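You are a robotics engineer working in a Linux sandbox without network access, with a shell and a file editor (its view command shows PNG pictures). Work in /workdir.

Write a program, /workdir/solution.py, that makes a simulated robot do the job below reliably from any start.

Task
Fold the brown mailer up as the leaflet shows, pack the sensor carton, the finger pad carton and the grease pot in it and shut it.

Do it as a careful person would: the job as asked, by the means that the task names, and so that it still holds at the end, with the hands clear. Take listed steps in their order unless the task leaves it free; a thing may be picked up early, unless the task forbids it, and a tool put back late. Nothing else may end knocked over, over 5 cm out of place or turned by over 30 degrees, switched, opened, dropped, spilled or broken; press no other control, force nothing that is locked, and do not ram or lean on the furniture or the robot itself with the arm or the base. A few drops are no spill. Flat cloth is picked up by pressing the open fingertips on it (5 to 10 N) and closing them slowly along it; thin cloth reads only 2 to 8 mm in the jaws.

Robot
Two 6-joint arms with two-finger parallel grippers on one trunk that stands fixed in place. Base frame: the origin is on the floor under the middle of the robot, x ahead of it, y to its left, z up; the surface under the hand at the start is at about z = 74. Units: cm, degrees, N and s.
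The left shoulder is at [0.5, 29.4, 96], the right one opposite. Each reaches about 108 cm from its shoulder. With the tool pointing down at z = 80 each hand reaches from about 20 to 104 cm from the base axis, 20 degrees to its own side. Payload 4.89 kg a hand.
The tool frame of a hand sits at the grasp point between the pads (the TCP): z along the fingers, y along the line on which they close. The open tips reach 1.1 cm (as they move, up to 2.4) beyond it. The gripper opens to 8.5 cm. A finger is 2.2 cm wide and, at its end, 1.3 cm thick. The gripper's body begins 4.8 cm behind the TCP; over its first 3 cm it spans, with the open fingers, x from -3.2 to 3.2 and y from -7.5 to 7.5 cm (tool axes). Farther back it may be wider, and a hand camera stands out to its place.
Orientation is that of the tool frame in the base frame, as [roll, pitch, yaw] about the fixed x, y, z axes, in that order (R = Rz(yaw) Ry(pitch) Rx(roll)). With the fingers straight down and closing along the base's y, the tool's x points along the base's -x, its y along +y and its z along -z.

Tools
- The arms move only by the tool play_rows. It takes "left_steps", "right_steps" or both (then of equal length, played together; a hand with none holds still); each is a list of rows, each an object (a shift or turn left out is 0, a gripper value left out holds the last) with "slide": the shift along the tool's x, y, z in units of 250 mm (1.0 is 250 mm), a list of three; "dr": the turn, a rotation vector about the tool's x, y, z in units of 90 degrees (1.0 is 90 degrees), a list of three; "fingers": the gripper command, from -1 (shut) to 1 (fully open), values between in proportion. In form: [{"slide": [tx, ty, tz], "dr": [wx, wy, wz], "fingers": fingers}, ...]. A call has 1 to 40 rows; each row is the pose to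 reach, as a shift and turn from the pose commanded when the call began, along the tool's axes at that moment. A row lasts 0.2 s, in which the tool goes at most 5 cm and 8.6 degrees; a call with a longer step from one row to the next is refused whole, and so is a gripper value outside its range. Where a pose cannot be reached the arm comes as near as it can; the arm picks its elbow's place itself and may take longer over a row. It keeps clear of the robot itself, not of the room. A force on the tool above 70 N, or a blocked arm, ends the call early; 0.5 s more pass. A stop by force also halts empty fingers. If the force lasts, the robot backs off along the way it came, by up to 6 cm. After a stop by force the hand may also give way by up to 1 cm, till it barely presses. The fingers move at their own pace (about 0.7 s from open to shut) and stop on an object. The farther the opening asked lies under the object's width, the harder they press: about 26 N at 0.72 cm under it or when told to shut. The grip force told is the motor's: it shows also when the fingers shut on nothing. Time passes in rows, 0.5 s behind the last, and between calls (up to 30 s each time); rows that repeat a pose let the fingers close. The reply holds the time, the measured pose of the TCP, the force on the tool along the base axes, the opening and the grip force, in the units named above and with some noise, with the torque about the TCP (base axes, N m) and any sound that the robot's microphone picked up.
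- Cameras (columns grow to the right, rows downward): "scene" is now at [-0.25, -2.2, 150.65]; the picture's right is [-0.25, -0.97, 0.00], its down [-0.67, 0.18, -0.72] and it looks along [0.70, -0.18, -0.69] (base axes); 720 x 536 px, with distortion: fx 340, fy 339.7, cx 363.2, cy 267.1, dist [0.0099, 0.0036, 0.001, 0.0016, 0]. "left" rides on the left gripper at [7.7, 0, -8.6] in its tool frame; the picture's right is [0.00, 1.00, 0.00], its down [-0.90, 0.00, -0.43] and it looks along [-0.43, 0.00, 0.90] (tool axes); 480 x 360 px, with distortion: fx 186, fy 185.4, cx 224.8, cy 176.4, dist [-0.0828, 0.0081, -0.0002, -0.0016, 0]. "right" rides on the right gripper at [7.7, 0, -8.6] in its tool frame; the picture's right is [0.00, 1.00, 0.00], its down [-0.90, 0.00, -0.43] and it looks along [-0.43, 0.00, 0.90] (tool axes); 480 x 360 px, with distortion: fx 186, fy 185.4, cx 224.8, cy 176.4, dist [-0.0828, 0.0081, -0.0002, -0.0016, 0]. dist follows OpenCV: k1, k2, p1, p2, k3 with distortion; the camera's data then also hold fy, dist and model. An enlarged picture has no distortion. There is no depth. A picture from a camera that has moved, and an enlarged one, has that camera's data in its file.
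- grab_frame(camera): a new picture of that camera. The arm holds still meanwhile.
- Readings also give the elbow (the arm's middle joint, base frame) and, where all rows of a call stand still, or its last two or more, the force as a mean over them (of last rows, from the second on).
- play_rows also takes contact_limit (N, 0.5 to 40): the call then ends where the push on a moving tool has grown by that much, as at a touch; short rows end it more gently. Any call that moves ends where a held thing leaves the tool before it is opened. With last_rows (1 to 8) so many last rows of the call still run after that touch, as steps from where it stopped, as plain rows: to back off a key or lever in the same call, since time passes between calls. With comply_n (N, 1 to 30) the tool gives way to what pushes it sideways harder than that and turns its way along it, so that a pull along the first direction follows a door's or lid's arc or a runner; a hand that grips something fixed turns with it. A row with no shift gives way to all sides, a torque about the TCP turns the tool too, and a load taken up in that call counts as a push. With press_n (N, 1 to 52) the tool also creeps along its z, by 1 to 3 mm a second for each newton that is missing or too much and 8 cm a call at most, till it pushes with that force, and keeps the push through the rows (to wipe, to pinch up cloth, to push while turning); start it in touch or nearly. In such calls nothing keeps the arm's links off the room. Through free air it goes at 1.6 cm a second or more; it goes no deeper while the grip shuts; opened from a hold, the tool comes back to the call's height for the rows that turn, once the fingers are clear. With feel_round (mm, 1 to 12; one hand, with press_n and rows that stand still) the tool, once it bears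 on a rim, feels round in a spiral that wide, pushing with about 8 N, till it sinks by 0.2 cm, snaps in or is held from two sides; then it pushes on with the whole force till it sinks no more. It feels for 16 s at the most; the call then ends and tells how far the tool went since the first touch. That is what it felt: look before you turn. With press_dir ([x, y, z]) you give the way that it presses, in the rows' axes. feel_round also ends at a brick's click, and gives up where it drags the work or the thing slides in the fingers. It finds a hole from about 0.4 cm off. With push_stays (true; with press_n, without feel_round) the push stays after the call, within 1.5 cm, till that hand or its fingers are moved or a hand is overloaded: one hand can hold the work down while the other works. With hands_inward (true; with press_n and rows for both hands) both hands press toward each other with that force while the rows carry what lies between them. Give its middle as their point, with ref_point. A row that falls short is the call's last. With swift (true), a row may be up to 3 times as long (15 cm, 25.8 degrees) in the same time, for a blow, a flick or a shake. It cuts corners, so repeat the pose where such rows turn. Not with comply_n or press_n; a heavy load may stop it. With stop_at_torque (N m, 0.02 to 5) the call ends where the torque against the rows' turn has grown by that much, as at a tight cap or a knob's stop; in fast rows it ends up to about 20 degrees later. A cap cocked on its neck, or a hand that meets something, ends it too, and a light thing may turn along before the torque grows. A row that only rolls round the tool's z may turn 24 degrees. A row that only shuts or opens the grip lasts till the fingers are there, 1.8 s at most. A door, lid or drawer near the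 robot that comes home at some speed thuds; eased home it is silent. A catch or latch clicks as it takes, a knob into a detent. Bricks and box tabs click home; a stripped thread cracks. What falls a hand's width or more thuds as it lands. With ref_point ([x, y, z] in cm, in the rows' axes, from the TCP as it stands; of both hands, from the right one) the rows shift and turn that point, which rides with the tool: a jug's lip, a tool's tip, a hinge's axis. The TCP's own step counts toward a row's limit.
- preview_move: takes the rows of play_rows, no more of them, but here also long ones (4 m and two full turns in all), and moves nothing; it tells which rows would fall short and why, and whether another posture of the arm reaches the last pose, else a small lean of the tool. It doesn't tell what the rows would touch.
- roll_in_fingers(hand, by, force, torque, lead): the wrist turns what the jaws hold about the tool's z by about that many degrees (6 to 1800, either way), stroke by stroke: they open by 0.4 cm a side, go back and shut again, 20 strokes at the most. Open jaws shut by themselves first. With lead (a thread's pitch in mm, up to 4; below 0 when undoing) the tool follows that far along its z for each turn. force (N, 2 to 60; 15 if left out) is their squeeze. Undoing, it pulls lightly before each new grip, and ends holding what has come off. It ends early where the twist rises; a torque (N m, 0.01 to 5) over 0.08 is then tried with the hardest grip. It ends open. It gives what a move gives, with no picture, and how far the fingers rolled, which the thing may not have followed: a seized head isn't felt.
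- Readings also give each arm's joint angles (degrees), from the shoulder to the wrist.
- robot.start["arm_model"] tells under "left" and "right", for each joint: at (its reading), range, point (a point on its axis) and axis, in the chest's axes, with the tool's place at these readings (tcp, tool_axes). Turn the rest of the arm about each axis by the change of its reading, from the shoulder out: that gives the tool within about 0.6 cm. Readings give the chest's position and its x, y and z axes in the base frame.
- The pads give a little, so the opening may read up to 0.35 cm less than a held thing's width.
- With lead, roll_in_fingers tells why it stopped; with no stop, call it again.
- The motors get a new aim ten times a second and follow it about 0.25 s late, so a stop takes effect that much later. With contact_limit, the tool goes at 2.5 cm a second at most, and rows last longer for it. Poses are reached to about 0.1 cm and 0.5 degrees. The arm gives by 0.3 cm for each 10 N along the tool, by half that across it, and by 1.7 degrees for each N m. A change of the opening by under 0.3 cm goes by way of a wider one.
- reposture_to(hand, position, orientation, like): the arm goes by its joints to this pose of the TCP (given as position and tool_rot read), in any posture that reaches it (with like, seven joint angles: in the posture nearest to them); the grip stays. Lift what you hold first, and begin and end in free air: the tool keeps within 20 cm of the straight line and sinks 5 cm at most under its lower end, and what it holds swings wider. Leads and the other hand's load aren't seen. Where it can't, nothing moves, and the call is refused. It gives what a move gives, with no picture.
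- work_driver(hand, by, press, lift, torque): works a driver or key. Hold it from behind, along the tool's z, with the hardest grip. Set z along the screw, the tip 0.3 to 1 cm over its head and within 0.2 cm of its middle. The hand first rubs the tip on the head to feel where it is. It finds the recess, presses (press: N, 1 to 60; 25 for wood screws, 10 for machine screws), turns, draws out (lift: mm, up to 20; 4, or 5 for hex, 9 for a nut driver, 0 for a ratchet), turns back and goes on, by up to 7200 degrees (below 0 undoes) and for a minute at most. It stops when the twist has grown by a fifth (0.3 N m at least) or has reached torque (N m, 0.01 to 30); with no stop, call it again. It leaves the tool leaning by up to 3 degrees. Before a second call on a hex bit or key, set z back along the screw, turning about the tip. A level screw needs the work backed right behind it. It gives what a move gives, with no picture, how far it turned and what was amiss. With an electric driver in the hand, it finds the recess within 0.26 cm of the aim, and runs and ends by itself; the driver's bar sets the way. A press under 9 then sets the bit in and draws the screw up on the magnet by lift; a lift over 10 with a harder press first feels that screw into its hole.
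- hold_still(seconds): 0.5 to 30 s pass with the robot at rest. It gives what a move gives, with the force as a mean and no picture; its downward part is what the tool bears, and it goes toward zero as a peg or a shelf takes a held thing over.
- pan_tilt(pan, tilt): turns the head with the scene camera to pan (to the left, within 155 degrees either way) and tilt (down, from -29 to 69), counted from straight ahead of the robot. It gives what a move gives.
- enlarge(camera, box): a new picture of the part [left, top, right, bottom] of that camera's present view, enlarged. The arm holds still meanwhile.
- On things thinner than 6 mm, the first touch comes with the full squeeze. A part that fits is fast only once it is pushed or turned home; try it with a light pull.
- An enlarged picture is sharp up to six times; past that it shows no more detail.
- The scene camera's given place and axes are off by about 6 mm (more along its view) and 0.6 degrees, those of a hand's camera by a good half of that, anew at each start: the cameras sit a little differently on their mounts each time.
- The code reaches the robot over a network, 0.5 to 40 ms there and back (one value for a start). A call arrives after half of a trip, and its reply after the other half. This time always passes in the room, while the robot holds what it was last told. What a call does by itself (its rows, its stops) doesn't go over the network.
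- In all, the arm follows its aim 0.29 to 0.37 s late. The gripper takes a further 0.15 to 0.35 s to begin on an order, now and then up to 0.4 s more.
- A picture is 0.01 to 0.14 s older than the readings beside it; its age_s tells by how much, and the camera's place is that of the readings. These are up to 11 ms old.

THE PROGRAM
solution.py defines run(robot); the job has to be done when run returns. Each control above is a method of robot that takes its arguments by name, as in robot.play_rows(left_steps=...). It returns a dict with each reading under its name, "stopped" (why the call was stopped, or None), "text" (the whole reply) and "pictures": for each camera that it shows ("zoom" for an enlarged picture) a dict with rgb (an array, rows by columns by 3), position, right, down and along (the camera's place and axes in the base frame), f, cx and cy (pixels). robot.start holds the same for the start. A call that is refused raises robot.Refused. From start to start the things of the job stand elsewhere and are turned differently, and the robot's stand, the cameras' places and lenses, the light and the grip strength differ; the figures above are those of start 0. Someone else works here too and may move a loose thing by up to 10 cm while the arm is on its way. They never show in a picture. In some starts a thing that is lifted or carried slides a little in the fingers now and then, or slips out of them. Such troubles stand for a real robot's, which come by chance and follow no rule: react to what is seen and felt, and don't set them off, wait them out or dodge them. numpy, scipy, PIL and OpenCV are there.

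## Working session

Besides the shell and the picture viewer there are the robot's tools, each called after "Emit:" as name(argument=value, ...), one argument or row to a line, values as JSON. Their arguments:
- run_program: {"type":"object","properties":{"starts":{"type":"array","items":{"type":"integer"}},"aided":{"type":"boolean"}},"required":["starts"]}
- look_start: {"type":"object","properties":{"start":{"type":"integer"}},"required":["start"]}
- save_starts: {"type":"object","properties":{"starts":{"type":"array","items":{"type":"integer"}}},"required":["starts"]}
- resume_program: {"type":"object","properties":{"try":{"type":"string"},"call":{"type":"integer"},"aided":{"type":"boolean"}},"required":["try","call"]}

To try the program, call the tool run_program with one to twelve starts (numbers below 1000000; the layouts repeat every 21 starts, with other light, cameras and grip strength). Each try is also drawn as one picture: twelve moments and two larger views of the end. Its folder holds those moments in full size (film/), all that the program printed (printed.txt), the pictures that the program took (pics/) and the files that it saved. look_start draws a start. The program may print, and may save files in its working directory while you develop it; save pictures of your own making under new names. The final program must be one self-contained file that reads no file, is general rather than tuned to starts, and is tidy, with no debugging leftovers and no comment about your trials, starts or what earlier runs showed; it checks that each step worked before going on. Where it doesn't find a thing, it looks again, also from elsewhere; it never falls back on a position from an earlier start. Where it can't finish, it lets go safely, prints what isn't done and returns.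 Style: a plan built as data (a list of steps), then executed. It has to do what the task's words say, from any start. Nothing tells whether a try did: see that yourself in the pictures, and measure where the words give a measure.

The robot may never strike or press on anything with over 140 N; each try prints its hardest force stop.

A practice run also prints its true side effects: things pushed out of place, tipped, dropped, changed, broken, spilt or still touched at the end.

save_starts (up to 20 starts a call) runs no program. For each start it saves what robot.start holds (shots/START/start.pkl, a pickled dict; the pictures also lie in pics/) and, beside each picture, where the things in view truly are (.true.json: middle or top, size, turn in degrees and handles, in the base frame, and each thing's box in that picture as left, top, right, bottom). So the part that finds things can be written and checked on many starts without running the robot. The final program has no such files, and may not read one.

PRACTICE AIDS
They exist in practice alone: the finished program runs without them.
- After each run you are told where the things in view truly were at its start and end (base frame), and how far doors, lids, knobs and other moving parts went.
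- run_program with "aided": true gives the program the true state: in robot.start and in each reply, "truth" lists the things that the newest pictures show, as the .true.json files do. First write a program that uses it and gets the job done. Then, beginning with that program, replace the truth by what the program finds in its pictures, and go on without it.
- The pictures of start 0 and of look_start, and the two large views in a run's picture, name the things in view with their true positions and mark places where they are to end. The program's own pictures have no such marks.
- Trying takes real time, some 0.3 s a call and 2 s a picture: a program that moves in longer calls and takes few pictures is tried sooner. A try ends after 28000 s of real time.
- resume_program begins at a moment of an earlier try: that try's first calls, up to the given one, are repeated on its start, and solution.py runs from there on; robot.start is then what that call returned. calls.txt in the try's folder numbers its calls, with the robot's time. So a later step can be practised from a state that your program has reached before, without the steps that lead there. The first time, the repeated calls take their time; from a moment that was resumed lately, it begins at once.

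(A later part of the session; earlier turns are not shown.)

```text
truly, parts that move: brown mailer left inner wall turns from 90 (shut) to 0 (open) degrees: -0 at the start, -44.8 to 106.3 on the way, 89.9 at the end; brown mailer left front ear turns from 90 (shut) to 0 (open) degrees: -0 at the start, -61.9 to 162.6 on the way, 89.4 at the end; brown mailer left wall top turns from 90 (shut) to 0 (open) degrees: -0 at the start, -0 to 107.9 on the way, 89.3 at the end; brown mailer tuck flap turns from 90 (shut) to 0 (open) degrees: -0 at the start, -2.5 to 138.7 on the way, 88.8 at the end; brown mailer left outer wall turns from 90 (shut) to 0 (open) degrees: -0 at the start, -0.2 to 90.3 on the way, 89.5 at the end; brown mailer left back ear turns from 90 (shut) to 0 (open) degrees: 0 at the start, -72.3 to 148 on the way, 89.5 at the end; brown mailer front wall turns from 90 (shut) to 0 (open) degrees: 0 at the start, 0 to 158.2 on the way, 88.2 at the end; brown mailer lid turns from 90 (shut) to 0 (open) degrees: -0 at the start, -71.7 to 90.9 on the way, 90.7 at the end
The mailer is folded, packed and shut.

start 227: the program ran to its end; ended at 1021 s after 409 calls; force stops 0; side effects: none; picture: runs/055_start227/film.png
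truly, at the start (base frame, cm): brown mailer middle [49.6, 45.9, 74.1], turned 27.0 degrees; sensor carton middle [47.1, 81.9, 75.1], turned -106.0 degrees; brown mailer inside top [49.5, 46.3, 74.2], turned 27.0 degrees; finger pad carton middle [60.7, 73.9, 75.0], turned 139.0 degrees; grease pot middle [40.0, 24.4, 75.2], turned -58.0 degrees; brown mailer back wall middle [46.2, 52.8, 74.1], turned to -0.0 degrees (shut 90.0, open 0.0); brown mailer left back ear middle [36.4, 47.7, 74.1], turned to 0.0 degrees (shut 90.0, open 0.0); brown mailer lid middle [42.8, 59.6, 74.1], turned to -0.0 degrees (shut 90.0, open 0.0); brown mailer left outer wall middle [39.2, 40.7, 74.1], turned to -0.0 degrees (shut 90.0, open 0.0); brown mailer left lid wing middle [33.6, 55.1, 74.1], turned to 0.0 degrees (shut 90.0, open 0.0); brown mailer right back ear middle [56.1, 57.6, 74.1], turned to 0.0 degrees (shut 90.0, open 0.0); brown mailer left wall top middle [36.7, 39.4, 74.1], turned to -0.0 degrees (shut 90.0, open 0.0); brown mailer front wall middle [53.1, 39.1, 74.1], turned to 0.0 degrees (shut 90.0, open 0.0); brown mailer right lid wing middle [51.8, 64.3, 74.1], turned to 0.0 degrees (shut 90.0, open 0.0); brown mailer right outer wall middle [60.1, 51.2, 74.1], turned to -0.0 degrees (shut 90.0, open 0.0); brown mailer tuck flap middle [39.5, 66.1, 74.1], turned to -0.0 degrees (shut 90.0, open 0.0)
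truly, at the end (base frame, cm): brown mailer middle [49.7, 27.7, 74.1], turned -74.0 degrees; finger pad carton middle [48.7, 33.3, 75.2], turned 105.0 degrees; brown mailer left wall top middle [47.2, 36.3, 79.3], turned to 89.5 degrees (shut 90.0, open 0.0); brown mailer left lid wing middle [47.3, 35.6, 77.3], turned to 89.6 degrees (shut 90.0, open 0.0); brown mailer left outer wall middle [47.2, 36.5, 76.7], turned to 89.5 degrees (shut 90.0, open 0.0); brown mailer left inner wall middle [47.3, 36.0, 76.8], turned to 89.7 degrees (shut 90.0, open 0.0); brown mailer left front ear middle [44.4, 35.4, 76.6], turned to 89.4 degrees (shut 90.0, open 0.0); brown mailer lid middle [49.7, 27.7, 79.2], turned to 89.7 degrees (shut 90.0, open 0.0); brown mailer back wall middle [54.6, 29.1, 76.7], turned to 91.5 degrees (shut 90.0, open 0.0); brown mailer tuck flap middle [45.0, 26.4, 76.8], turned to 89.9 degrees (shut 90.0, open 0.0); brown mailer front wall middle [44.8, 26.3, 76.7], turned to 88.6 degrees (shut 90.0, open 0.0); brown mailer right wall top middle [52.2, 19.2, 79.3], turned to 89.2 degrees (shut 90.0, open 0.0); brown mailer right lid wing middle [51.9, 19.7, 77.3], turned to 88.8 degrees (shut 90.0, open 0.0); brown mailer right inner wall middle [52.1, 19.5, 76.8], turned to 90.0 degrees (shut 90.0, open 0.0); brown mailer right back ear middle [54.9, 20.0, 76.5], turned to 89.5 degrees (shut 90.0, open 0.0); brown mailer right outer wall middle [52.3, 19.0, 76.7], turned to 89.5 degrees (shut 90.0, open 0.0)
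truly, parts that move: brown mailer back wall turns from 90 (shut) to 0 (open) degrees: -0 at the start, -0 to 162.1 on the way, 91.5 at the end; brown mailer left back ear turns from 90 (shut) to 0 (open) degrees: 0 at the start, -41.9 to 149.1 on the way, 89.5 at the end; brown mailer lid turns from 90 (shut) to 0 (open) degrees: -0 at the start, -72.8 to 89.9 on the way, 89.7 at the end; brown mailer left outer wall turns from 90 (shut) to 0 (open) degrees: -0 at the start, -0.3 to 89.7 on the way, 89.5 at the end; brown mailer left lid wing turns from 90 (shut) to 0 (open) degrees: 0 at the start, 0 to 151.3 on the way, 89.6 at the end; brown mailer right back ear turns from 90 (shut) to 0 (open) degrees: 0 at the start, -74.8 to 154.4 on the way, 89.5 at the end; brown mailer left wall top turns from 90 (shut) to 0 (open) degrees: -0 at the start, -0 to 124.7 on the way, 89.5 at the end; brown mailer front wall turns from 90 (shut) to 0 (open) degrees: 0 at the start, 0 to 157.2 on the way, 88.6 at the end
The mailer is folded, packed and shut.

start 228: the program ran to its end; ended at 1436 s after 651 calls; force stops 0; side effects: none; picture: runs/055_start228/film.png
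truly, at the start (base frame, cm): brown mailer middle [83.6, -2.5, 74.1], turned 146.0 degrees; sensor carton middle [93.1, 19.0, 75.1], turned -34.0 degrees; brown mailer inside top [83.3, -2.8, 74.2], turned 146.0 degrees; finger pad carton middle [103.2, 8.5, 75.0], turned 62.0 degrees; grease pot middle [68.8, -31.4, 75.2], turned -62.0 degrees; brown mailer right inner wall middle [69.2, 7.1, 74.1], turned to -0.0 degrees (shut 90.0, open 0.0); brown mailer right front ear middle [78.6, 9.9, 74.1], turned to -0.0 degrees (shut 90.0, open 0.0); brown mailer tuck flap middle [71.0, -21.2, 74.1], turned to -0.0 degrees (shut 90.0, open 0.0); brown mailer right wall top middle [71.5, 5.6, 74.1], turned to -0.0 degrees (shut 90.0, open 0.0); brown mailer right outer wall middle [73.9, 4.0, 74.1], turned to -0.0 degrees (shut 90.0, open 0.0); brown mailer right lid wing middle [66.5, -9.6, 74.1], turned to 0.0 degrees (shut 90.0, open 0.0); brown mailer lid middle [75.0, -15.2, 74.1], turned to -0.0 degrees (shut 90.0, open 0.0); shallow arm cover middle [77.1, 62.9, 76.3], turned -135.0 degrees; brown mailer right back ear middle [70.2, -2.6, 74.1], turned to 0.0 degrees (shut 90.0, open 0.0); brown mailer left lid wing middle [83.4, -21.0, 74.1], turned to 0.0 degrees (shut 90.0, open 0.0); brown mailer back wall middle [79.3, -8.9, 74.1], turned to -0.0 degrees (shut 90.0, open 0.0)
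truly, at the end (base frame, cm): brown mailer middle [66.1, -19.6, 74.1], turned -98.0 degrees; sensor carton middle [65.7, -25.2, 75.3], turned -98.0 degrees; brown mailer inside top [66.5, -19.6, 74.2], turned -98.0 degrees; finger pad carton middle [67.5, -14.2, 75.2], turned 83.0 degrees; grease pot middle [60.6, -32.0, 75.9], turned -112.0 degrees; brown mailer right wall top middle [64.9, -28.4, 79.3], turned to 88.8 degrees (shut 90.0, open 0.0); brown mailer right front ear middle [61.9, -27.9, 76.7], turned to 89.4 degrees (shut 90.0, open 0.0); brown mailer right lid wing middle [73.6, -30.8, 83.2], turned to 0.1 degrees (shut 90.0, open 0.0); brown mailer right outer wall middle [64.9, -28.6, 76.7], turned to 89.4 degrees (shut 90.0, open 0.0); brown mailer right inner wall middle [65.0, -28.1, 76.8], turned to 90.4 degrees (shut 90.0, open 0.0); shallow arm cover middle [77.1, 62.9, 76.3], turned -135.0 degrees; brown mailer front wall middle [60.9, -18.8, 76.7], turned to 85.4 degrees (shut 90.0, open 0.0)
truly, parts that move: brown mailer right inner wall turns from 90 (shut) to 0 (open) degrees: -0 at the start, -47.6 to 105.2 on the way, 90.4 at the end; brown mailer right front ear turns from 90 (shut) to 0 (open) degrees: -0 at the start, -58.7 to 155.6 on the way, 89.4 at the end; brown mailer tuck flap turns from 90 (shut) to 0 (open) degrees: -0 at the start, -2.7 to 138.4 on the way, 21 at the end; brown mailer right wall top turns from 90 (shut) to 0 (open) degrees: -0 at the start, -0 to 108.3 on the way, 88.8 at the end; brown mailer right outer wall turns from 90 (shut) to 0 (open) degrees: -0 at the start, -0.3 to 90.1 on the way, 89.4 at the end; brown mailer right lid wing turns from 90 (shut) to 0 (open) degrees: 0 at the start, 0 to 0.2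 on the way, 0.1 at the end; brown mailer lid turns from 90 (shut) to 0 (open) degrees: -0 at the start, -72.6 to 7.7 on the way, -36.3 at the end; brown mailer right back ear turns from 90 (shut) to 0 (open) degrees: 0 at the start, -40.5 to 150.1 on the way, 89.4 at the end
The grease pot has slipped from the fingers.
Trying to pack the grease pot between them: the grease pot could not be gripped.
Trying to pack the grease pot between them: the grease pot could not be gripped.
Trying to pack the grease pot between them: the grease pot could not be gripped.
Trying to pack the grease pot between them: the grease pot could not be gripped.
Not done: pack the grease pot between them; see that all is packed; fold the lid's wings and tuck flap; shut the lid; square the front wall

start 229: the program ran to its end; ended at 1026 s after 430 calls; force stops 0; side effects: none; picture: runs/055_start229/film.png
truly, at the start (base frame, cm): brown mailer middle [71.7, -23.9, 74.1], turned 14.0 degrees; sensor carton middle [81.5, 5.7, 75.1], turned -17.0 degrees; brown mailer inside top [71.6, -23.5, 74.2], turned 14.0 degrees; finger pad carton middle [100.4, 8.3, 75.0], turned -123.0 degrees; grease pot middle [50.5, -30.8, 75.2], turned -150.0 degrees; brown mailer left inner wall middle [54.9, -28.0, 74.1], turned to -0.0 degrees (shut 90.0, open 0.0); brown mailer left wall top middle [57.6, -27.3, 74.1], turned to -0.0 degrees (shut 90.0, open 0.0); brown mailer tuck flap middle [66.4, -2.0, 74.1], turned to -0.0 degrees (shut 90.0, open 0.0); brown mailer left front ear middle [62.8, -33.8, 74.1], turned to -0.0 degrees (shut 90.0, open 0.0); brown mailer left outer wall middle [60.4, -26.7, 74.1], turned to -0.0 degrees (shut 90.0, open 0.0); brown mailer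 left back ear middle [59.2, -19.2, 74.1], turned to 0.0 degrees (shut 90.0, open 0.0); brown mailer left lid wing middle [58.2, -11.3, 74.1], turned to 0.0 degrees (shut 90.0, open 0.0); brown mailer lid middle [68.1, -9.1, 74.1], turned to -0.0 degrees (shut 90.0, open 0.0); brown mailer front wall middle [73.5, -31.4, 74.1], turned to 0.0 degrees (shut 90.0, open 0.0); brown mailer right lid wing middle [78.0, -6.5, 74.1], turned to 0.0 degrees (shut 90.0, open 0.0); brown mailer back wall middle [69.9, -16.4, 74.1], turned to -0.0 degrees (shut 90.0, open 0.0)
truly, at the end (base frame, cm): brown mailer middle [62.0, -19.0, 74.1], turned -101.0 degrees; brown mailer right wall top middle [60.3, -27.7, 79.3], turned to 89.1 degrees (shut 90.0, open 0.0); brown mailer right front ear middle [57.4, -27.1, 76.6], turned to 89.4 degrees (shut 90.0, open 0.0); brown mailer right outer wall middle [60.3, -27.9, 76.7], turned to 89.5 degrees (shut 90.0, open 0.0); brown mailer right lid wing middle [60.3, -27.0, 77.2], turned to 90.8 degrees (shut 90.0, open 0.0); brown mailer right inner wall middle [60.4, -27.4, 76.8], turned to 90.1 degrees (shut 90.0, open 0.0); brown mailer lid middle [62.0, -19.0, 79.2], turned to 90.2 degrees (shut 90.0, open 0.0); shallow arm cover middle [73.5, 66.5, 76.3], turned -135.0 degrees; brown mailer tuck flap middle [57.2, -18.0, 76.7], turned to 89.3 degrees (shut 90.0, open 0.0); brown mailer front wall middle [56.9, -18.0, 76.7], turned to 87.6 degrees (shut 90.0, open 0.0); brown mailer back wall middle [67.0, -20.0, 76.7], turned to 91.5 degrees (shut 90.0, open 0.0)
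truly, parts that move: brown mailer left inner wall turns from 90 (shut) to 0 (open) degrees: -0 at the start, -56.5 to 91.4 on the way, 89.2 at the end; brown mailer left wall top turns from 90 (shut) to 0 (open) degrees: -0 at the start, -0 to 114.6 on the way, 90 at the end; brown mailer tuck flap turns from 90 (shut) to 0 (open) degrees: -0 at the start, -2.8 to 138.1 on the way, 89.3 at the end; brown mailer left front ear turns from 90 (shut) to 0 (open) degrees: -0 at the start, -61.2 to 160.4 on the way, 89.4 at the end; brown mailer left outer wall turns from 90 (shut) to 0 (open) degrees: -0 at the start, -0.3 to 89.8 on the way, 89.5 at the end; brown mailer left back ear turns from 90 (shut) to 0 (open) degrees: 0 at the start, -72.3 to 149.3 on the way, 89.5 at the end; brown mailer left lid wing turns from 90 (shut) to 0 (open) degrees: 0 at the start, 0 to 147.8 on the way, 88.8 at the end; brown mailer lid turns from 90 (shut) to 0 (open) degrees: -0 at the start, -72 to 90.4 on the way, 90.2 at the end
The mailer is folded, packed and shut.

start 230: the program ran to its end; ended at 1060 s after 437 calls; force stops 0; side effects: none; picture: runs/055_start230/film.png
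truly, at the start (base frame, cm): brown mailer middle [64.6, -10.8, 74.1], turned -139.0 degrees; sensor carton middle [91.7, 11.7, 75.1], turned 118.0 degrees; brown mailer inside top [64.8, -11.1, 74.2], turned -139.0 degrees; finger pad carton middle [89.4, -2.0, 75.0], turned 8.0 degrees; grease pot middle [62.2, -35.2, 75.2], turned 171.0 degrees; brown mailer right lid wing middle [66.9, -29.1, 74.1], turned to 0.0 degrees (shut 90.0, open 0.0); brown mailer right back ear middle [61.1, -23.7, 74.1], turned to 0.0 degrees (shut 90.0, open 0.0); brown mailer right inner wall middle [51.4, -22.1, 74.1], turned to -0.0 degrees (shut 90.0, open 0.0); brown mailer right wall top middle [53.5, -20.3, 74.1], turned to -0.0 degrees (shut 90.0, open 0.0); brown mailer left front ear middle [68.0, 2.1, 74.1], turned to -0.0 degrees (shut 90.0, open 0.0); brown mailer right outer wall middle [55.7, -18.4, 74.1], turned to -0.0 degrees (shut 90.0, open 0.0); brown mailer tuck flap middle [79.2, -27.9, 74.1], turned to -0.0 degrees (shut 90.0, open 0.0); brown mailer lid middle [74.5, -22.4, 74.1], turned to -0.0 degrees (shut 90.0, open 0.0); brown mailer front wall middle [59.6, -5.0, 74.1], turned to 0.0 degrees (shut 90.0, open 0.0); brown mailer back wall middle [69.6, -16.7, 74.1], turned to -0.0 degrees (shut 90.0, open 0.0); mailer leaflet middle [93.5, -39.0, 87.3], turned -128.0 degrees
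truly, at the end (base frame, cm): brown mailer middle [54.4, -22.8, 74.1], turned -102.0 degrees; brown mailer right wall top middle [52.5, -31.4, 79.3], turned to 89.0 degrees (shut 90.0, open 0.0); brown mailer right outer wall middle [52.4, -31.7, 76.7], turned to 89.5 degrees (shut 90.0, open 0.0); brown mailer right lid wing middle [52.5, -30.8, 77.2], turned to 88.8 degrees (shut 90.0, open 0.0); brown mailer right inner wall middle [52.5, -31.1, 76.8], turned to 90.2 degrees (shut 90.0, open 0.0); shallow arm cover middle [66.5, 59.4, 76.3], turned -135.0 degrees; brown mailer lid middle [54.3, -22.8, 79.1], turned to 90.3 degrees (shut 90.0, open 0.0); brown mailer tuck flap middle [49.5, -21.7, 76.7], turned to 89.3 degrees (shut 90.0, open 0.0); brown mailer front wall middle [49.3, -21.7, 76.7], turned to 89.0 degrees (shut 90.0, open 0.0); brown mailer back wall middle [59.3, -23.8, 76.7], turned to 91.5 degrees (shut 90.0, open 0.0); masking tape middle [74.5, -69.8, 75.2], turned -135.0 degrees; brown mailer left wall top middle [56.3, -14.1, 79.3], turned to 90.1 degrees (shut 90.0, open 0.0)
truly, parts that move: brown mailer right lid wing turns from 90 (shut) to 0 (open) degrees: 0 at the start, 0 to 147.7 on the way, 88.8 at the end; brown mailer right back ear turns from 90 (shut) to 0 (open) degrees: 0 at the start, -41 to 156.2 on the way, 89.5 at the end; brown mailer right inner wall turns from 90 (shut) to 0 (open) degrees: -0 at the start, -44.2 to 107.1 on the way, 90.2 at the end; brown mailer right wall top turns from 90 (shut) to 0 (open) degrees: -0 at the start, -0 to 110.7 on the way, 89 at the end; brown mailer left front ear turns from 90 (shut) to 0 (open) degrees: -0 at the start, -63.1 to 155.7 on the way, 89.4 at the end; brown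 mailer right outer wall turns from 90 (shut) to 0 (open) degrees: -0 at the start, -0.3 to 90 on the way, 89.5 at the end; brown mailer tuck flap turns from 90 (shut) to 0 (open) degrees: -0 at the start, -2.1 to 139 on the way, 89.3 at the end; brown mailer lid turns from 90 (shut) to 0 (open) degrees: -0 at the start, -73.4 to 90.4 on the way, 90.3 at the end
The mailer is folded, packed and shut.

start 232: the program ran to its end; ended at 1167 s after 482 calls; force stops 0; side effects: none; picture: runs/055_start232/film.png
truly, at the start (base frame, cm): brown mailer middle [79.1, -15.8, 74.1], turned -148.0 degrees; sensor carton middle [98.4, -2.8, 75.1], turned -44.0 degrees; brown mailer inside top [79.3, -16.1, 74.2], turned -148.0 degrees; finger pad carton middle [104.3, -12.3, 75.0], turned -82.0 degrees; grease pot middle [59.4, -43.9, 75.2], turned -5.0 degrees; brown mailer front wall middle [75.0, -9.2, 74.1], turned to 0.0 degrees (shut 90.0, open 0.0); brown mailer right lid wing middle [78.6, -34.2, 74.1], turned to 0.0 degrees (shut 90.0, open 0.0); brown mailer right back ear middle [73.7, -28.0, 74.1], turned to 0.0 degrees (shut 90.0, open 0.0); brown mailer right front ear middle [65.7, -15.2, 74.1], turned to -0.0 degrees (shut 90.0, open 0.0); brown mailer left front ear middle [84.5, -3.5, 74.1], turned to -0.0 degrees (shut 90.0, open 0.0); brown mailer right inner wall middle [64.4, -24.9, 74.1], turned to -0.0 degrees (shut 90.0, open 0.0); brown mailer right wall top middle [66.7, -23.4, 74.1], turned to -0.0 degrees (shut 90.0, open 0.0); brown mailer right outer wall middle [69.1, -21.9, 74.1], turned to -0.0 degrees (shut 90.0, open 0.0); brown mailer lid middle [87.2, -28.7, 74.1], turned to -0.0 degrees (shut 90.0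, open 0.0); brown mailer tuck flap middle [91.0, -34.9, 74.1], turned to -0.0 degrees (shut 90.0, open 0.0); brown mailer back wall middle [83.2, -22.3, 74.1], turned to -0.0 degrees (shut 90.0, open 0.0)
truly, at the end (base frame, cm): brown mailer middle [64.9, -25.8, 74.1], turned -100.0 degrees; brown mailer right wall top middle [63.3, -34.5, 79.3], turned to 90.0 degrees (shut 90.0, open 0.0); brown mailer right outer wall middle [63.2, -34.7, 76.7], turned to 89.5 degrees (shut 90.0, open 0.0); brown mailer right lid wing middle [63.3, -33.8, 77.2], turned to 90.7 degrees (shut 90.0, open 0.0); brown mailer right inner wall middle [63.3, -34.2, 76.8], turned to 89.2 degrees (shut 90.0, open 0.0); shallow arm cover middle [73.5, 52.3, 76.3], turned -135.0 degrees; brown mailer lid middle [64.9, -25.8, 79.1], turned to 90.7 degrees (shut 90.0, open 0.0); brown mailer front wall middle [59.8, -24.8, 76.7], turned to 88.3 degrees (shut 90.0, open 0.0); brown mailer tuck flap middle [60.0, -24.9, 76.6], turned to 88.8 degrees (shut 90.0, open 0.0); brown mailer back wall middle [69.8, -26.7, 76.7], turned to 91.5 degrees (shut 90.0, open 0.0)
truly, parts that move: brown mailer front wall turns from 90 (shut) to 0 (open) degrees: 0 at the start, 0 to 156.2 on the way, 88.3 at the end; brown mailer right lid wing turns from 90 (shut) to 0 (open) degrees: 0 at the start, 0 to 153.1 on the way, 90.7 at the end; brown mailer right back ear turns from 90 (shut) to 0 (open) degrees: 0 at the start, -40.1 to 153.5 on the way, 89.5 at the end; brown mailer right front ear turns from 90 (shut) to 0 (open) degrees: -0 at the start, -54.4 to 165.9 on the way, 89.4 at the end; brown mailer left front ear turns from 90 (shut) to 0 (open) degrees: -0 at the start, -54.4 to 161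 on the way, 89.4 at the end; brown mailer right inner wall turns from 90 (shut) to 0 (open) degrees: -0 at the start, -46.5 to 98.4 on the way, 89.2 at the end; brown mailer right wall top turns from 90 (shut) to 0 (open) degrees: -0 at the start, -0 to 109.3 on the way, 90 at the end; brown mailer right outer wall turns from 90 (shut) to 0 (open) degrees: -0 at the start, -0.3 to 90.5 on the way, 89.5 at the end
Trying to raise the front wall: the front wall is not seen where it should stand.
The mailer is folded, packed and shut.

start 239: the program ran to its end; ended at 1089 s after 443 calls; force stops 0; side effects: none; picture: runs/055_start239/film.png
truly, at the start (base frame, cm): brown mailer middle [72.0, -1.6, 74.1], turned -114.0 degrees; sensor carton middle [91.4, -0.9, 75.3], turned 163.0 degrees; brown mailer inside top [72.4, -1.7, 74.2], turned -114.0 degrees; finger pad carton middle [97.3, 21.5, 75.0], turned -97.0 degrees; grease pot middle [44.4, -16.5, 75.2], turned -29.0 degrees; brown mailer right inner wall middle [64.9, -17.3, 74.1], turned to -0.0 degrees (shut 90.0, open 0.0); brown mailer right wall top middle [66.0, -14.8, 74.1], turned to -0.0 degrees (shut 90.0, open 0.0); brown mailer right outer wall middle [67.2, -12.2, 74.1], turned to -0.0 degrees (shut 90.0, open 0.0); brown mailer right front ear middle [60.6, -8.5, 74.1], turned to -0.0 degrees (shut 90.0, open 0.0); brown mailer right back ear middle [74.3, -14.7, 74.1], turned to 0.0 degrees (shut 90.0, open 0.0); brown mailer right lid wing middle [81.9, -17.2, 74.1], turned to 0.0 degrees (shut 90.0, open 0.0); brown mailer left inner wall middle [79.2, 14.2, 74.1], turned to -0.0 degrees (shut 90.0, open 0.0); brown mailer left front ear middle [69.7, 11.6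, 74.1], turned to -0.0 degrees (shut 90.0, open 0.0); brown mailer front wall middle [65.0, 1.6, 74.1], turned to -0.0 degrees (shut 90.0, open 0.0); brown mailer left wall top middle [78.0, 11.7, 74.1], turned to -0.0 degrees (shut 90.0, open 0.0); brown mailer back wall middle [79.0, -4.8, 74.1], turned to -0.0 degrees (shut 90.0, open 0.0)
truly, at the end (base frame, cm): brown mailer middle [62.1, -11.9, 74.1], turned -101.0 degrees; shallow arm cover middle [66.5, 66.5, 76.3], turned -135.0 degrees; brown mailer right wall top middle [60.4, -20.6, 79.3], turned to 89.4 degrees (shut 90.0, open 0.0); masking tape middle [74.5, -62.7, 75.2], turned -135.0 degrees; brown mailer right outer wall middle [60.3, -20.9, 76.7], turned to 89.5 degrees (shut 90.0, open 0.0); brown mailer right lid wing middle [60.4, -20.0, 77.3], turned to 88.8 degrees (shut 90.0, open 0.0); brown mailer right inner wall middle [60.4, -20.3, 76.8], turned to 89.8 degrees (shut 90.0, open 0.0)
truly, parts that move: brown mailer right inner wall turns from 90 (shut) to 0 (open) degrees: -0 at the start, -35.3 to 106.1 on the way, 89.8 at the end; brown mailer right wall top turns from 90 (shut) to 0 (open) degrees: -0 at the start, -0 to 100.9 on the way, 89.4 at the end; brown mailer right outer wall turns from 90 (shut) to 0 (open) degrees: -0 at the start, -0.3 to 89.8 on the way, 89.5 at the end; brown mailer right front ear turns from 90 (shut) to 0 (open) degrees: -0 at the start, -56.7 to 154.7 on the way, 89.4 at the end; brown mailer right back ear turns from 90 (shut) to 0 (open) degrees: 0 at the start, -41.4 to 155.5 on the way, 89.5 at the end; brown mailer right lid wing turns from 90 (shut) to 0 (open) degrees: 0 at the start, 0 to 148.2 on the way, 88.8 at the end; brown mailer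 left inner wall turns from 90 (shut) to 0 (open) degrees: -0 at the start, -40.9 to 93.3 on the way, 91.1 at the end; brown mailer left front ear turns from 90 (shut) to 0 (open) degrees: -0 at the start, -56.7 to 155.5 on the way, 89.4 at the end
The grease pot has slipped from the fingers.
The mailer is folded, packed and shut.
```

```bash
cd /workdir; ./sec 055_start211 8 10 150 | cut -c1-4500; echo; ./sec 055_start228 15 16 130 | cut -c1-1800; echo; ./sec 055_start222 4 5 130; echo; ./sec 055_start232 5 6 130;  grep -E 'TROUBLE|JUMP|SLIP|UNSAFE|out of reach' runs/055_*/log.txt | cut -c6-170
```

```text
161 held 0.93 0.17 rF[-2 -3 42]| feel 0.05/0 -0.00/-0 -0.01/0| bite 9.6|168 42 -0.13 5.6 rF[-2 0 41] lF[-5 -0 3] LIW=31 LWT=13|172 50 lF[-1 -0 1] LOW=5|174 pinched lF[11 2 -0] lo0.23 LIW=40 LOW=11|176 up lF[0 -2 -10] LIW=17 LOW=84 LWT=1|177 pinched lF[8 -1 -9] lo0.23 LIW=43 LOW=51 LWT=11| push 0.00/-8 0.00/-3 0.00/0 0.00/5 0.01/10 0.03/15 0.09/17 0.13/22 0.15/24 0.62/19|188 compressed 3.6 rF[0 2 42] lF[-11 -6 13] LIW=-47 LWT=104 e[0.16 0.23 -0.8]|190 off lF[-0 0 -0] LIW=-18 LOW=46 LWT=58|193 held 0.98 0.74 rF[-0 1 22]|195 V LBE=92 LIW=-12 LOW=89 LWT=76|200 astride rF[2 0 22] LFE=90 LIW=76 LWT=87|201 shut o0.64 rF[-1 -0 23] LIW=105 LWT=75|202 down o0.64 lF[-1 -4 12]|204 open lF[-0 0 0] LIW=98 LWT=81|206 top rF[-1 2 21] lF[-1 -4 8] LIW=93 LWT=86|208 held 0.94 0.64 LIW=91 LWT=88|210 V lF[-0 0 -0]|215 astride|216 shut o0.63 rF[-1 -1 24] lF[3 -1 -8]|217 down o0.63 rF[-1 1 21] lF[-1 -5 6]|219 open lF[0 1 -0]|221 top lF[-0 -2 9]|223 held 0.94 0.64|225 V lF[0 0 1]|230 astride|231 shut o0.63 lF[4 -0 -4]|232 down o0.63 lF[2 -2 13]|234 open lF[-1 -0 -0]|236 top lF[-1 -1 8]|TROUBLE the side wall's tab did not click home ['lock_side_wall:1738']|236 failed|241 found 0.56 rF[0 0 -1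] lF[-0 1 -0] TF=20 e[0.03 0.02 0.0]|242 found 0.77 89 e[-0.08 0.10 -0.2]|247 held 0.94 0.33 rF[-1 -2 22]|249 V|254 astride|255 shut o0.66 rF[-1 1 23] lF[2 -2 -2]|256 down o0.66 lF[1 -2 5]|258 open lF[0 -0 -1]|260 top lF[0 1 10]|262 held 0.94 0.35|264 V lF[1 1 -1]|269 astride|270 shut o0.64 rF[-0 -1 24] lF[-2 1 -6]|271 down o0.64 rF[-0 0 22] lF[-5 -2 7]|273 open lF[-0 0 -0]|275 top lF[-0 -5 8]|277 held 0.94 0.41|279 V lF[0 1 -0]|284 astride|285 shut o0.65 lF[4 -1 -6]|286 down o0.65 lF[-1 -2 10]|288 open lF[-0 -0 0]|290 top lF[0 -1 9]|TROUBLE the side wall's tab did not click home ['lock_side_wall:1738']|290 failed|294 found 0.76 rF[1 1 -0] lF[-0 -1 -0] e[-0.06 0.08 -0.2]|295 found 0.76 89 e[-0.06 0.08 -0.2]|300 held 0.95 0.34 rF[-1 -2 20]|302 V rF[0 -2 23]|307 astride|308 shut o0.67 rF[-1 1 23] lF[-3 -1 -7]|309 down o0.67 rF[2 1 22] lF[-5 -4 6]|311 open lF[-1 0 -0]|313 top lF[0 -2 12]|315 held 0.95 0.40 rF[-1 0 23]|317 V lF[0 -1 0]|322 astride|323 shut o0.68 lF[1 -4 0]|324 down o0.64 lF[1 -4 11]|326 open rF[-1 2 21] lF[0 0 0]|328 top lF[0 -0 8]|330 held 0.96 0.39|332 V rF[1 0 22] lF[0 -0 0]|337 astride|338 shut o0.63 lF[1 -0 -7]|339 down o0.63 rF[-2 1 21] lF[-0 -6 12]|341 open lF[1 1 0]|343 top lF[0 -4 11]|TROUBLE the side wall's tab did not click home ['lock_side_wall:1738']|343 failed|347 found 0.78 rF[-0 1 0] lF[-1 0 0] e[-0.08 0.11 -0.0]|348 found 0.78 89 e[-0.07 0.12 -0.1]|353 held 0.93 0.27 rF[-1 1 22]|355 V|360 astride|361 shut o0.65 lF[-2 1 -4]|362 down o0.65 lF[-3 -2 10]|364 open lF[-1 0 1]|366 top lF[-1 -1 10]|368 held 0.95 0.31|370 V rF[2 1 22] lF[-0 1 0]|375 astride|376 shut o0.63 rF[2 0 25] lF[-2 0 -6]|377 down o0.63 lF[-4 -3 8]|379 open rF[1 -1 22] lF[0 0 -0]|381 top lF[1 -2 10]|383 held 0.96 0.33|385 V lF[0 -0 0]|390 astride rF[-1 0 23]|391 shut o0.63 rF[2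 -2 24] lF[1 -0 -6]|392 down o0.63 rF[1 -0 20] lF[-1 -3 10]|394 open lF[-0 -0 -0]|396 top lF[-1 -4 10]|TROUBLE the side wall's tab did not click home ['lock_side_wall:1738']|396 failed|399 end rF[0 -0 1] lF[-0 1 0]|

343 at [24.3 15.2] lF[0 0 -0]|#346 sight g right 0.95 (73.7 -47.1 -4.8) e[0.01 0.03 0]|349 gripped 4.01|#350 JUMP grease pot [73.7, -47.0, 75.2] [62.8, -31.5, 76.0] [ 47. 50. 104.] [ 57. -22. 84.]|#350 stop: row 13 (right hand): the held thing left the tool; the commanded|SLIP grease pot|#353 sight g right 0.66 (63.7 -32.7 8.2) e[0.89 -1.20 0]|#355 sight g scene 0.91 (63.4 -31.8 19.3) e[0.58 -0.32 0]|355 at [11.7 1.5]|#357 sight g right 0.91 (63.2 -31.0 23.9) e[0.40 0.49 0]|360 gripped 2.39|#363 sight g right 0.82 (63.2 -30.6 1.5) e[0.22 0.95 0]|366 gripped 2.41|#369 sight g right 0.87 (63.0 -30.8 0.0) e[0.30 0.70 0]|372 gripped 2.40|#375 sight g right 0.87 (63.0 -30.8 0.0) e[0.40 0.60 0]|378 gripped 2.39|#381 sight g right 0.82 (62.9 -30.4 0.6) e[0.31 0.95 0]|384 gripped 2.42|#387 sight g right 0.83 (62.6 -30.5 -1.7) e[0.24 0.85 0]|390 gripped 2.41|#393 sight g right 0.86 (62.5 -30.8 0.0) e[0.30 0.40 0]|396 gripped 2.43|#399 sight g right 0.86 (62.5 -30.8 0.0) e[0.40 0.40 0]|402 gripped 2.44|#405 sight g right 0.86 (62.5 -30.6 0.0) e[0.30 0.60 0]|408 gripped 2.41|#411 sight g right 0.88 (62.5 -30.8 0.0) e[0.40 0.40 0]|414 gripped 2.40|#417 sight g right 0.86 (62.6 -30.6 -3.2) e[0.47 0.61 0]|420 gripped 2.40|#423 sight g right 0.82 (62.4 -30.6 11.6) e[0.21 0.67 0]|TROUBLE the grease pot could not be gripped ['pack:1751', 'put_in:1770', 'park:1436', 'pick:1398']|423 failed|427 found 0.79 e[-0.00 0.16 0.0]|428 found 0.81 e[-0.01 0.16 0.0]|429 at [11. 0.4]|#432 sight g right 0.86 (62.7 -30.5 11.2) e[0.46 0.81 0]|435 gripped 2.41 e[-0.19 0.24 -1.0]|#438 sight g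 right 0.85 (62.6 -30.7 1.3) e[0.49 0.61 0]|441 gripped 2.40|#444 sight g right 0.83 (62.5 -30.3 -1.3) e[0.27 0.95 0]|447 gripped 2.38|#450 sight g right 0.82 (62.3 -30.3 9.8) e[0.33 0.95 0]|453 gripped 2.40 e[-0.46 0

44 held 1.00 0.09 rF[1 -5 41]| feel -0.00/1 -0.01/1 -0.00/1| bite 8.5|50 42 -0.14 9.2 lF[-2 8 5] TF=44|53 50 lF[-1 4 0] L=4|58 pinched lo0.18 L=-0 TF=90|59 upright lF[7 1 1] BW=78 L=19 TF=-7|60 opened lF[0 1 1] L=16 TF=0|62 pinched lF[-0 0 4] lo0.29 BW=60 L=45 TF=-15|64 over rF[2 -2 43] lF[4 1 4] BW=55 L=89 TF=-55|71 found 0.62 78 -31 rF[-1 0 0] lF[-0 -0 1] e[-0.02 0.16 0.3]| ex back wall 45 2.2/4.7|TROUBLE the back wall is not seen where it should stand ['expect:1289']|71 failed|75 found 0.62 BW=36 L=51 TF=-8 e[-0.02 0.11 0.1]| lid 1133/0.74 1134/0.74 1078/0.63 1179/0.90 1160/0.77|76 found 0.90 29 58 e[-0.01 0.11 0.0]|83 held 0.75 0.13 rF[0 -3 41]|86 pinched lo0.19|87 upright L=57 TF=-2|88 opened L=54|90 pinched lo0.20 TF=0|91 unbuckled lF[1 3 -3] BW=87 FW=3 L=1|93 over lF[1 4 5] BW=154 L=-63 RBE=-45 TF=-3|100 found 0.87 92 -40 rF[1 1 -0] lF[-0 0 0] RBE=-22 e[-0.02 0.12 0.2]| ex back wall 90 5.0/1.8| ex lid -40 3.6/3.0|

115 held 0.98 0.02 lF[3 2 43] BW=90 LBE=-40 L=-36| feel 0.09/0 0.06/0 -0.01/2 -0.00/0| bite 11.2|122 42 -0.29 -0.1 e[-0.01 0.46 0.8]| bite 6.7|126 42 -0.29 -0.2 e[0.04 0.62 2.2]| bite 7.2|130 42 -0.29 0.1 FW=7 e[0.02 0.78 3.2]|134 50|136 over|140 found 0.67 90 lF[-0 -0 0] e[-0.00 0.17 0.1]| ex front wall 0 -1.0/2.8|TROUBLE the front wall is not seen where it should stand ['expect:1289']|140 failed|144 found 0.67 TF=20 e[0.01 0.18 0.0]|145 found 0.78 4 e[0.00 0.18 -0.0]|152 held 0.74 0.50 lF[0 0 43]| feel 0.15/-1 -0.01/0 -0.00/2 -0.00/3| bite 9.6|159 42 -0.26 1.8 FW=46| bite 5.6|163 42 -0.26 0.4 FW=49| bite 8.0|167 42 -0.26 0.5|171 50|173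 over rF[-0 -2 4] FW=156 LFE=-54 RFE=-54 e[-0.00 0.29 1.1]|177 found 0.93 97 rF[-0 0 0] lF[0 -0 -1] LFE=-28 RFE=-28 e[0.01 0.23 -0.1]| ex front wall 95 5.4/4.0|
055_start211/log.txt:TROUBLE the side wall's tab did not click home ['lock_side_wall:1738']
055_start211/log.txt:TROUBLE the side wall's tab did not click home ['lock_side_wall:1738']
055_start211/log.txt:TROUBLE the side wall's tab did not click home ['lock_side_wall:1738']
055_start211/log.txt:TROUBLE the side wall's tab did not click home ['lock_side_wall:1738']
055_start220/log.txt:#256 JUMP sensor carton [83.5, -3.6, 75.1] [77.0, -4.4, 75.1] [ 48.  50. 104.] [83. -3. 80.]
055_start222/log.txt:TROUBLE the back wall is not seen where it should stand ['expect:1289']
055_start222/log.txt:#295 JUMP sensor carton [61.8, 23.4, 75.4] [62.5, 20.8, 75.3] [62. 24. 78.] [59. 15. 81.]
055_start222/log.txt:#307 JUMP finger pad carton [81.6, 70.8, 75.0] [62.4, 44.3, 75.0] [54. 32. 83.] [ 48. -50. 104.]
055_start222/log.txt:SLIP finger pad carton
055_start228/log.txt:#350 JUMP grease pot [73.7, -47.0, 75.2] [62.8, -31.5, 76.0] [ 47.  50. 104.] [ 57. -22.  84.]
055_start228/log.txt:SLIP grease pot
055_start228/log.txt:TROUBLE the grease pot could not be gripped ['pack:1751', 'put_in:1770', 'park:1436', 'pick:1398']
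055_start228/log.txt:TROUBLE the grease pot could not be gripped ['pack:1751', 'put_in:1770', 'park:1436', 'pick:1398']
055_start228/log.txt:TROUBLE the grease pot could not be gripped ['pack:1751', 'put_in:1770', 'park:1436', 'pick:1398']
055_start228/log.txt:#585 JUMP sensor carton [63.9, -24.8, 75.3] [65.5, -25.3, 75.6] [ 48.  50. 104.] [ 60. -31.  78.]
055_start228/log.txt:TROUBLE the grease pot could not be gripped ['pack:1751', 'put_in:1766', 'pick:1398']
055_start229/log.txt:#9 JUMP grease pot [50.5, -30.8, 75.2] [45.4, -29.7, 75.2] [ 47.  50. 104.] [ 50. -31.  80.]
055_start229/log.txt:#314 JUMP finger pad carton [63.1, -16.6, 75.2] [63.8, -13.7, 75.2] [61. -8. 81.] [ 63. -17.  78.]
055_start232/log.txt:#39 JUMP sensor carton [98.4, -2.8, 75.1] [103.5, -0.1, 75.1] [ 47.  50. 104.] [96. -5. 80.]
055_start232/log.txt:TROUBLE the front wall is not seen where it should stand ['expect:1289']
055_start239/log.txt:#22 JUMP grease pot [44.4, -16.5, 75.2] [43.3, -20.0, 75.2] [ 47.  50. 104.] [ 40. -23.  80.]
055_start239/log.txt:SLIP grease pot
055_start239/log.txt:#274 JUMP sensor carton [71.5, -39.2, 75.1] [63.2, -41.4, 75.1] [ 47.  50. 104.] [ 71. -39.  80.]
```

```bash
cd /workdir; grep -h -E 'set down' runs/055*/log.txt | grep ' g(' | awk '{printf "%s ", $6}'; echo; grep -h -E ' aside' runs/055*/log.txt | grep -E '[sf]\(' | awk '{printf "%s>%s ", $4, $(NF-3)}'; echo; grep -h covers runs/055*/log.txt | awk '{print $(NF-7), $(NF-6), $(NF-5),$(NF-4),$(NF-3),$(NF-1),$NF}'
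```

```text
-0.02 0.00 0.00 0.00 0.00 0.00 0.00 0.00 0.00 0.00 
5.4>s(5.4 -5.7>f(-5.5 5.2>s(5.0 -5.6>f(-5.6 5.4>s(5.4 -5.3>f(-5.2 5.5>s(5.5 -5.7>f(-5.5 5.5>s(5.5 -5.6>f(-5.4 5.4>s(5.3 -5.8>f(-5.6 5.4>s(5.6 -5.8>f(-5.5 5.4>s(5.5 -5.7>f(-5.4 5.4>s(5.5 -5.7>f(-5.5 5.4>s(5.4 -5.7>f(-5.5 5.5>s(5.6 -5.5>f(-5.3 
328 346 356 361 359 4.2 6.7
311 330 347 358 357 3.3 6.5
327 343 354 355 353 4.3 6.8
310 326 343 356 355 3.1 6.6
313 329 340 344 342 3.5 6.3
295 315 332 343 342 2.6 6.2
296 315 325 329 326 3.5 6.4
283 304 321 329 326 2.8 6.2
323 335 346 346 343 4.4 6.7
308 321 337 346 343 2.8 5.7
325 342 353 354 352 3.9 6.7
308 326 341 349 347 3.2 6.4
323 342 358 362 359 2.6 6.2
313 332 350 359 357 2.4 6.1
323 342 353 354 351 3.5 5.6
309 327 344 353 349 2.5 6.1
345 351 353 349 347 3.9 6.5
331 339 347 349 348 3.1 6.1
317 334 350 355 353 3.4 6.4
305 324 340 352 350 3.1 6.1
```

```bash
cd /workdir; ls; wc -l src/*.py; ls runs | tail -15
```

```text
__pycache__
bev.py
build
dev
dt
exp
geo0.py
lg
m0.png
m1.png
mk
mont.py
ot
pics
rect.py
rect_raw.png
runs
sec
shots
show_true.py
solution.py
src
src_042
src_046
src_050
src_053
start0
sub.py
v.png
v2.png
   265 src/a_geom.py
   131 src/b_poses.py
   321 src/c_eyes.py
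   203 src/d_rig.py
    16 src/e1.py
     8 src/e2.py
   157 src/e_plans.py
   858 src/f_job.py
    61 src/g_run.py
    11 src/t1.py
    11 src/t10.py
     6 src/t11.py
     9 src/t12.py
    15 src/t13.py
    13 src/t14.py
    13 src/t15.py
    20 src/t16.py
    18 src/t17.py
    14 src/t18.py
    13 src/t19.py
    16 src/t2.py
    17 src/t20.py
     5 src/t21.py
     7 src/t22.py
    11 src/t23.py
     5 src/t24.py
    16 src/t25.py
     9 src/t26.py
    12 src/t27.py
     7 src/t28.py
     4 src/t29.py
     9 src/t3.py
    17 src/t4.py
     7 src/t5.py
    15 src/t6.py
    43 src/t7.py
    10 src/t8.py
    72 src/t9.py
    31 src/t_common.py
    87 src/x_debug.py
  2563 total
054_start219
054_start221
054_start224
055_start211
055_start220
055_start222
055_start223
055_start225
055_start226
055_start227
055_start228
055_start229
055_start230
055_start232
055_start239
```

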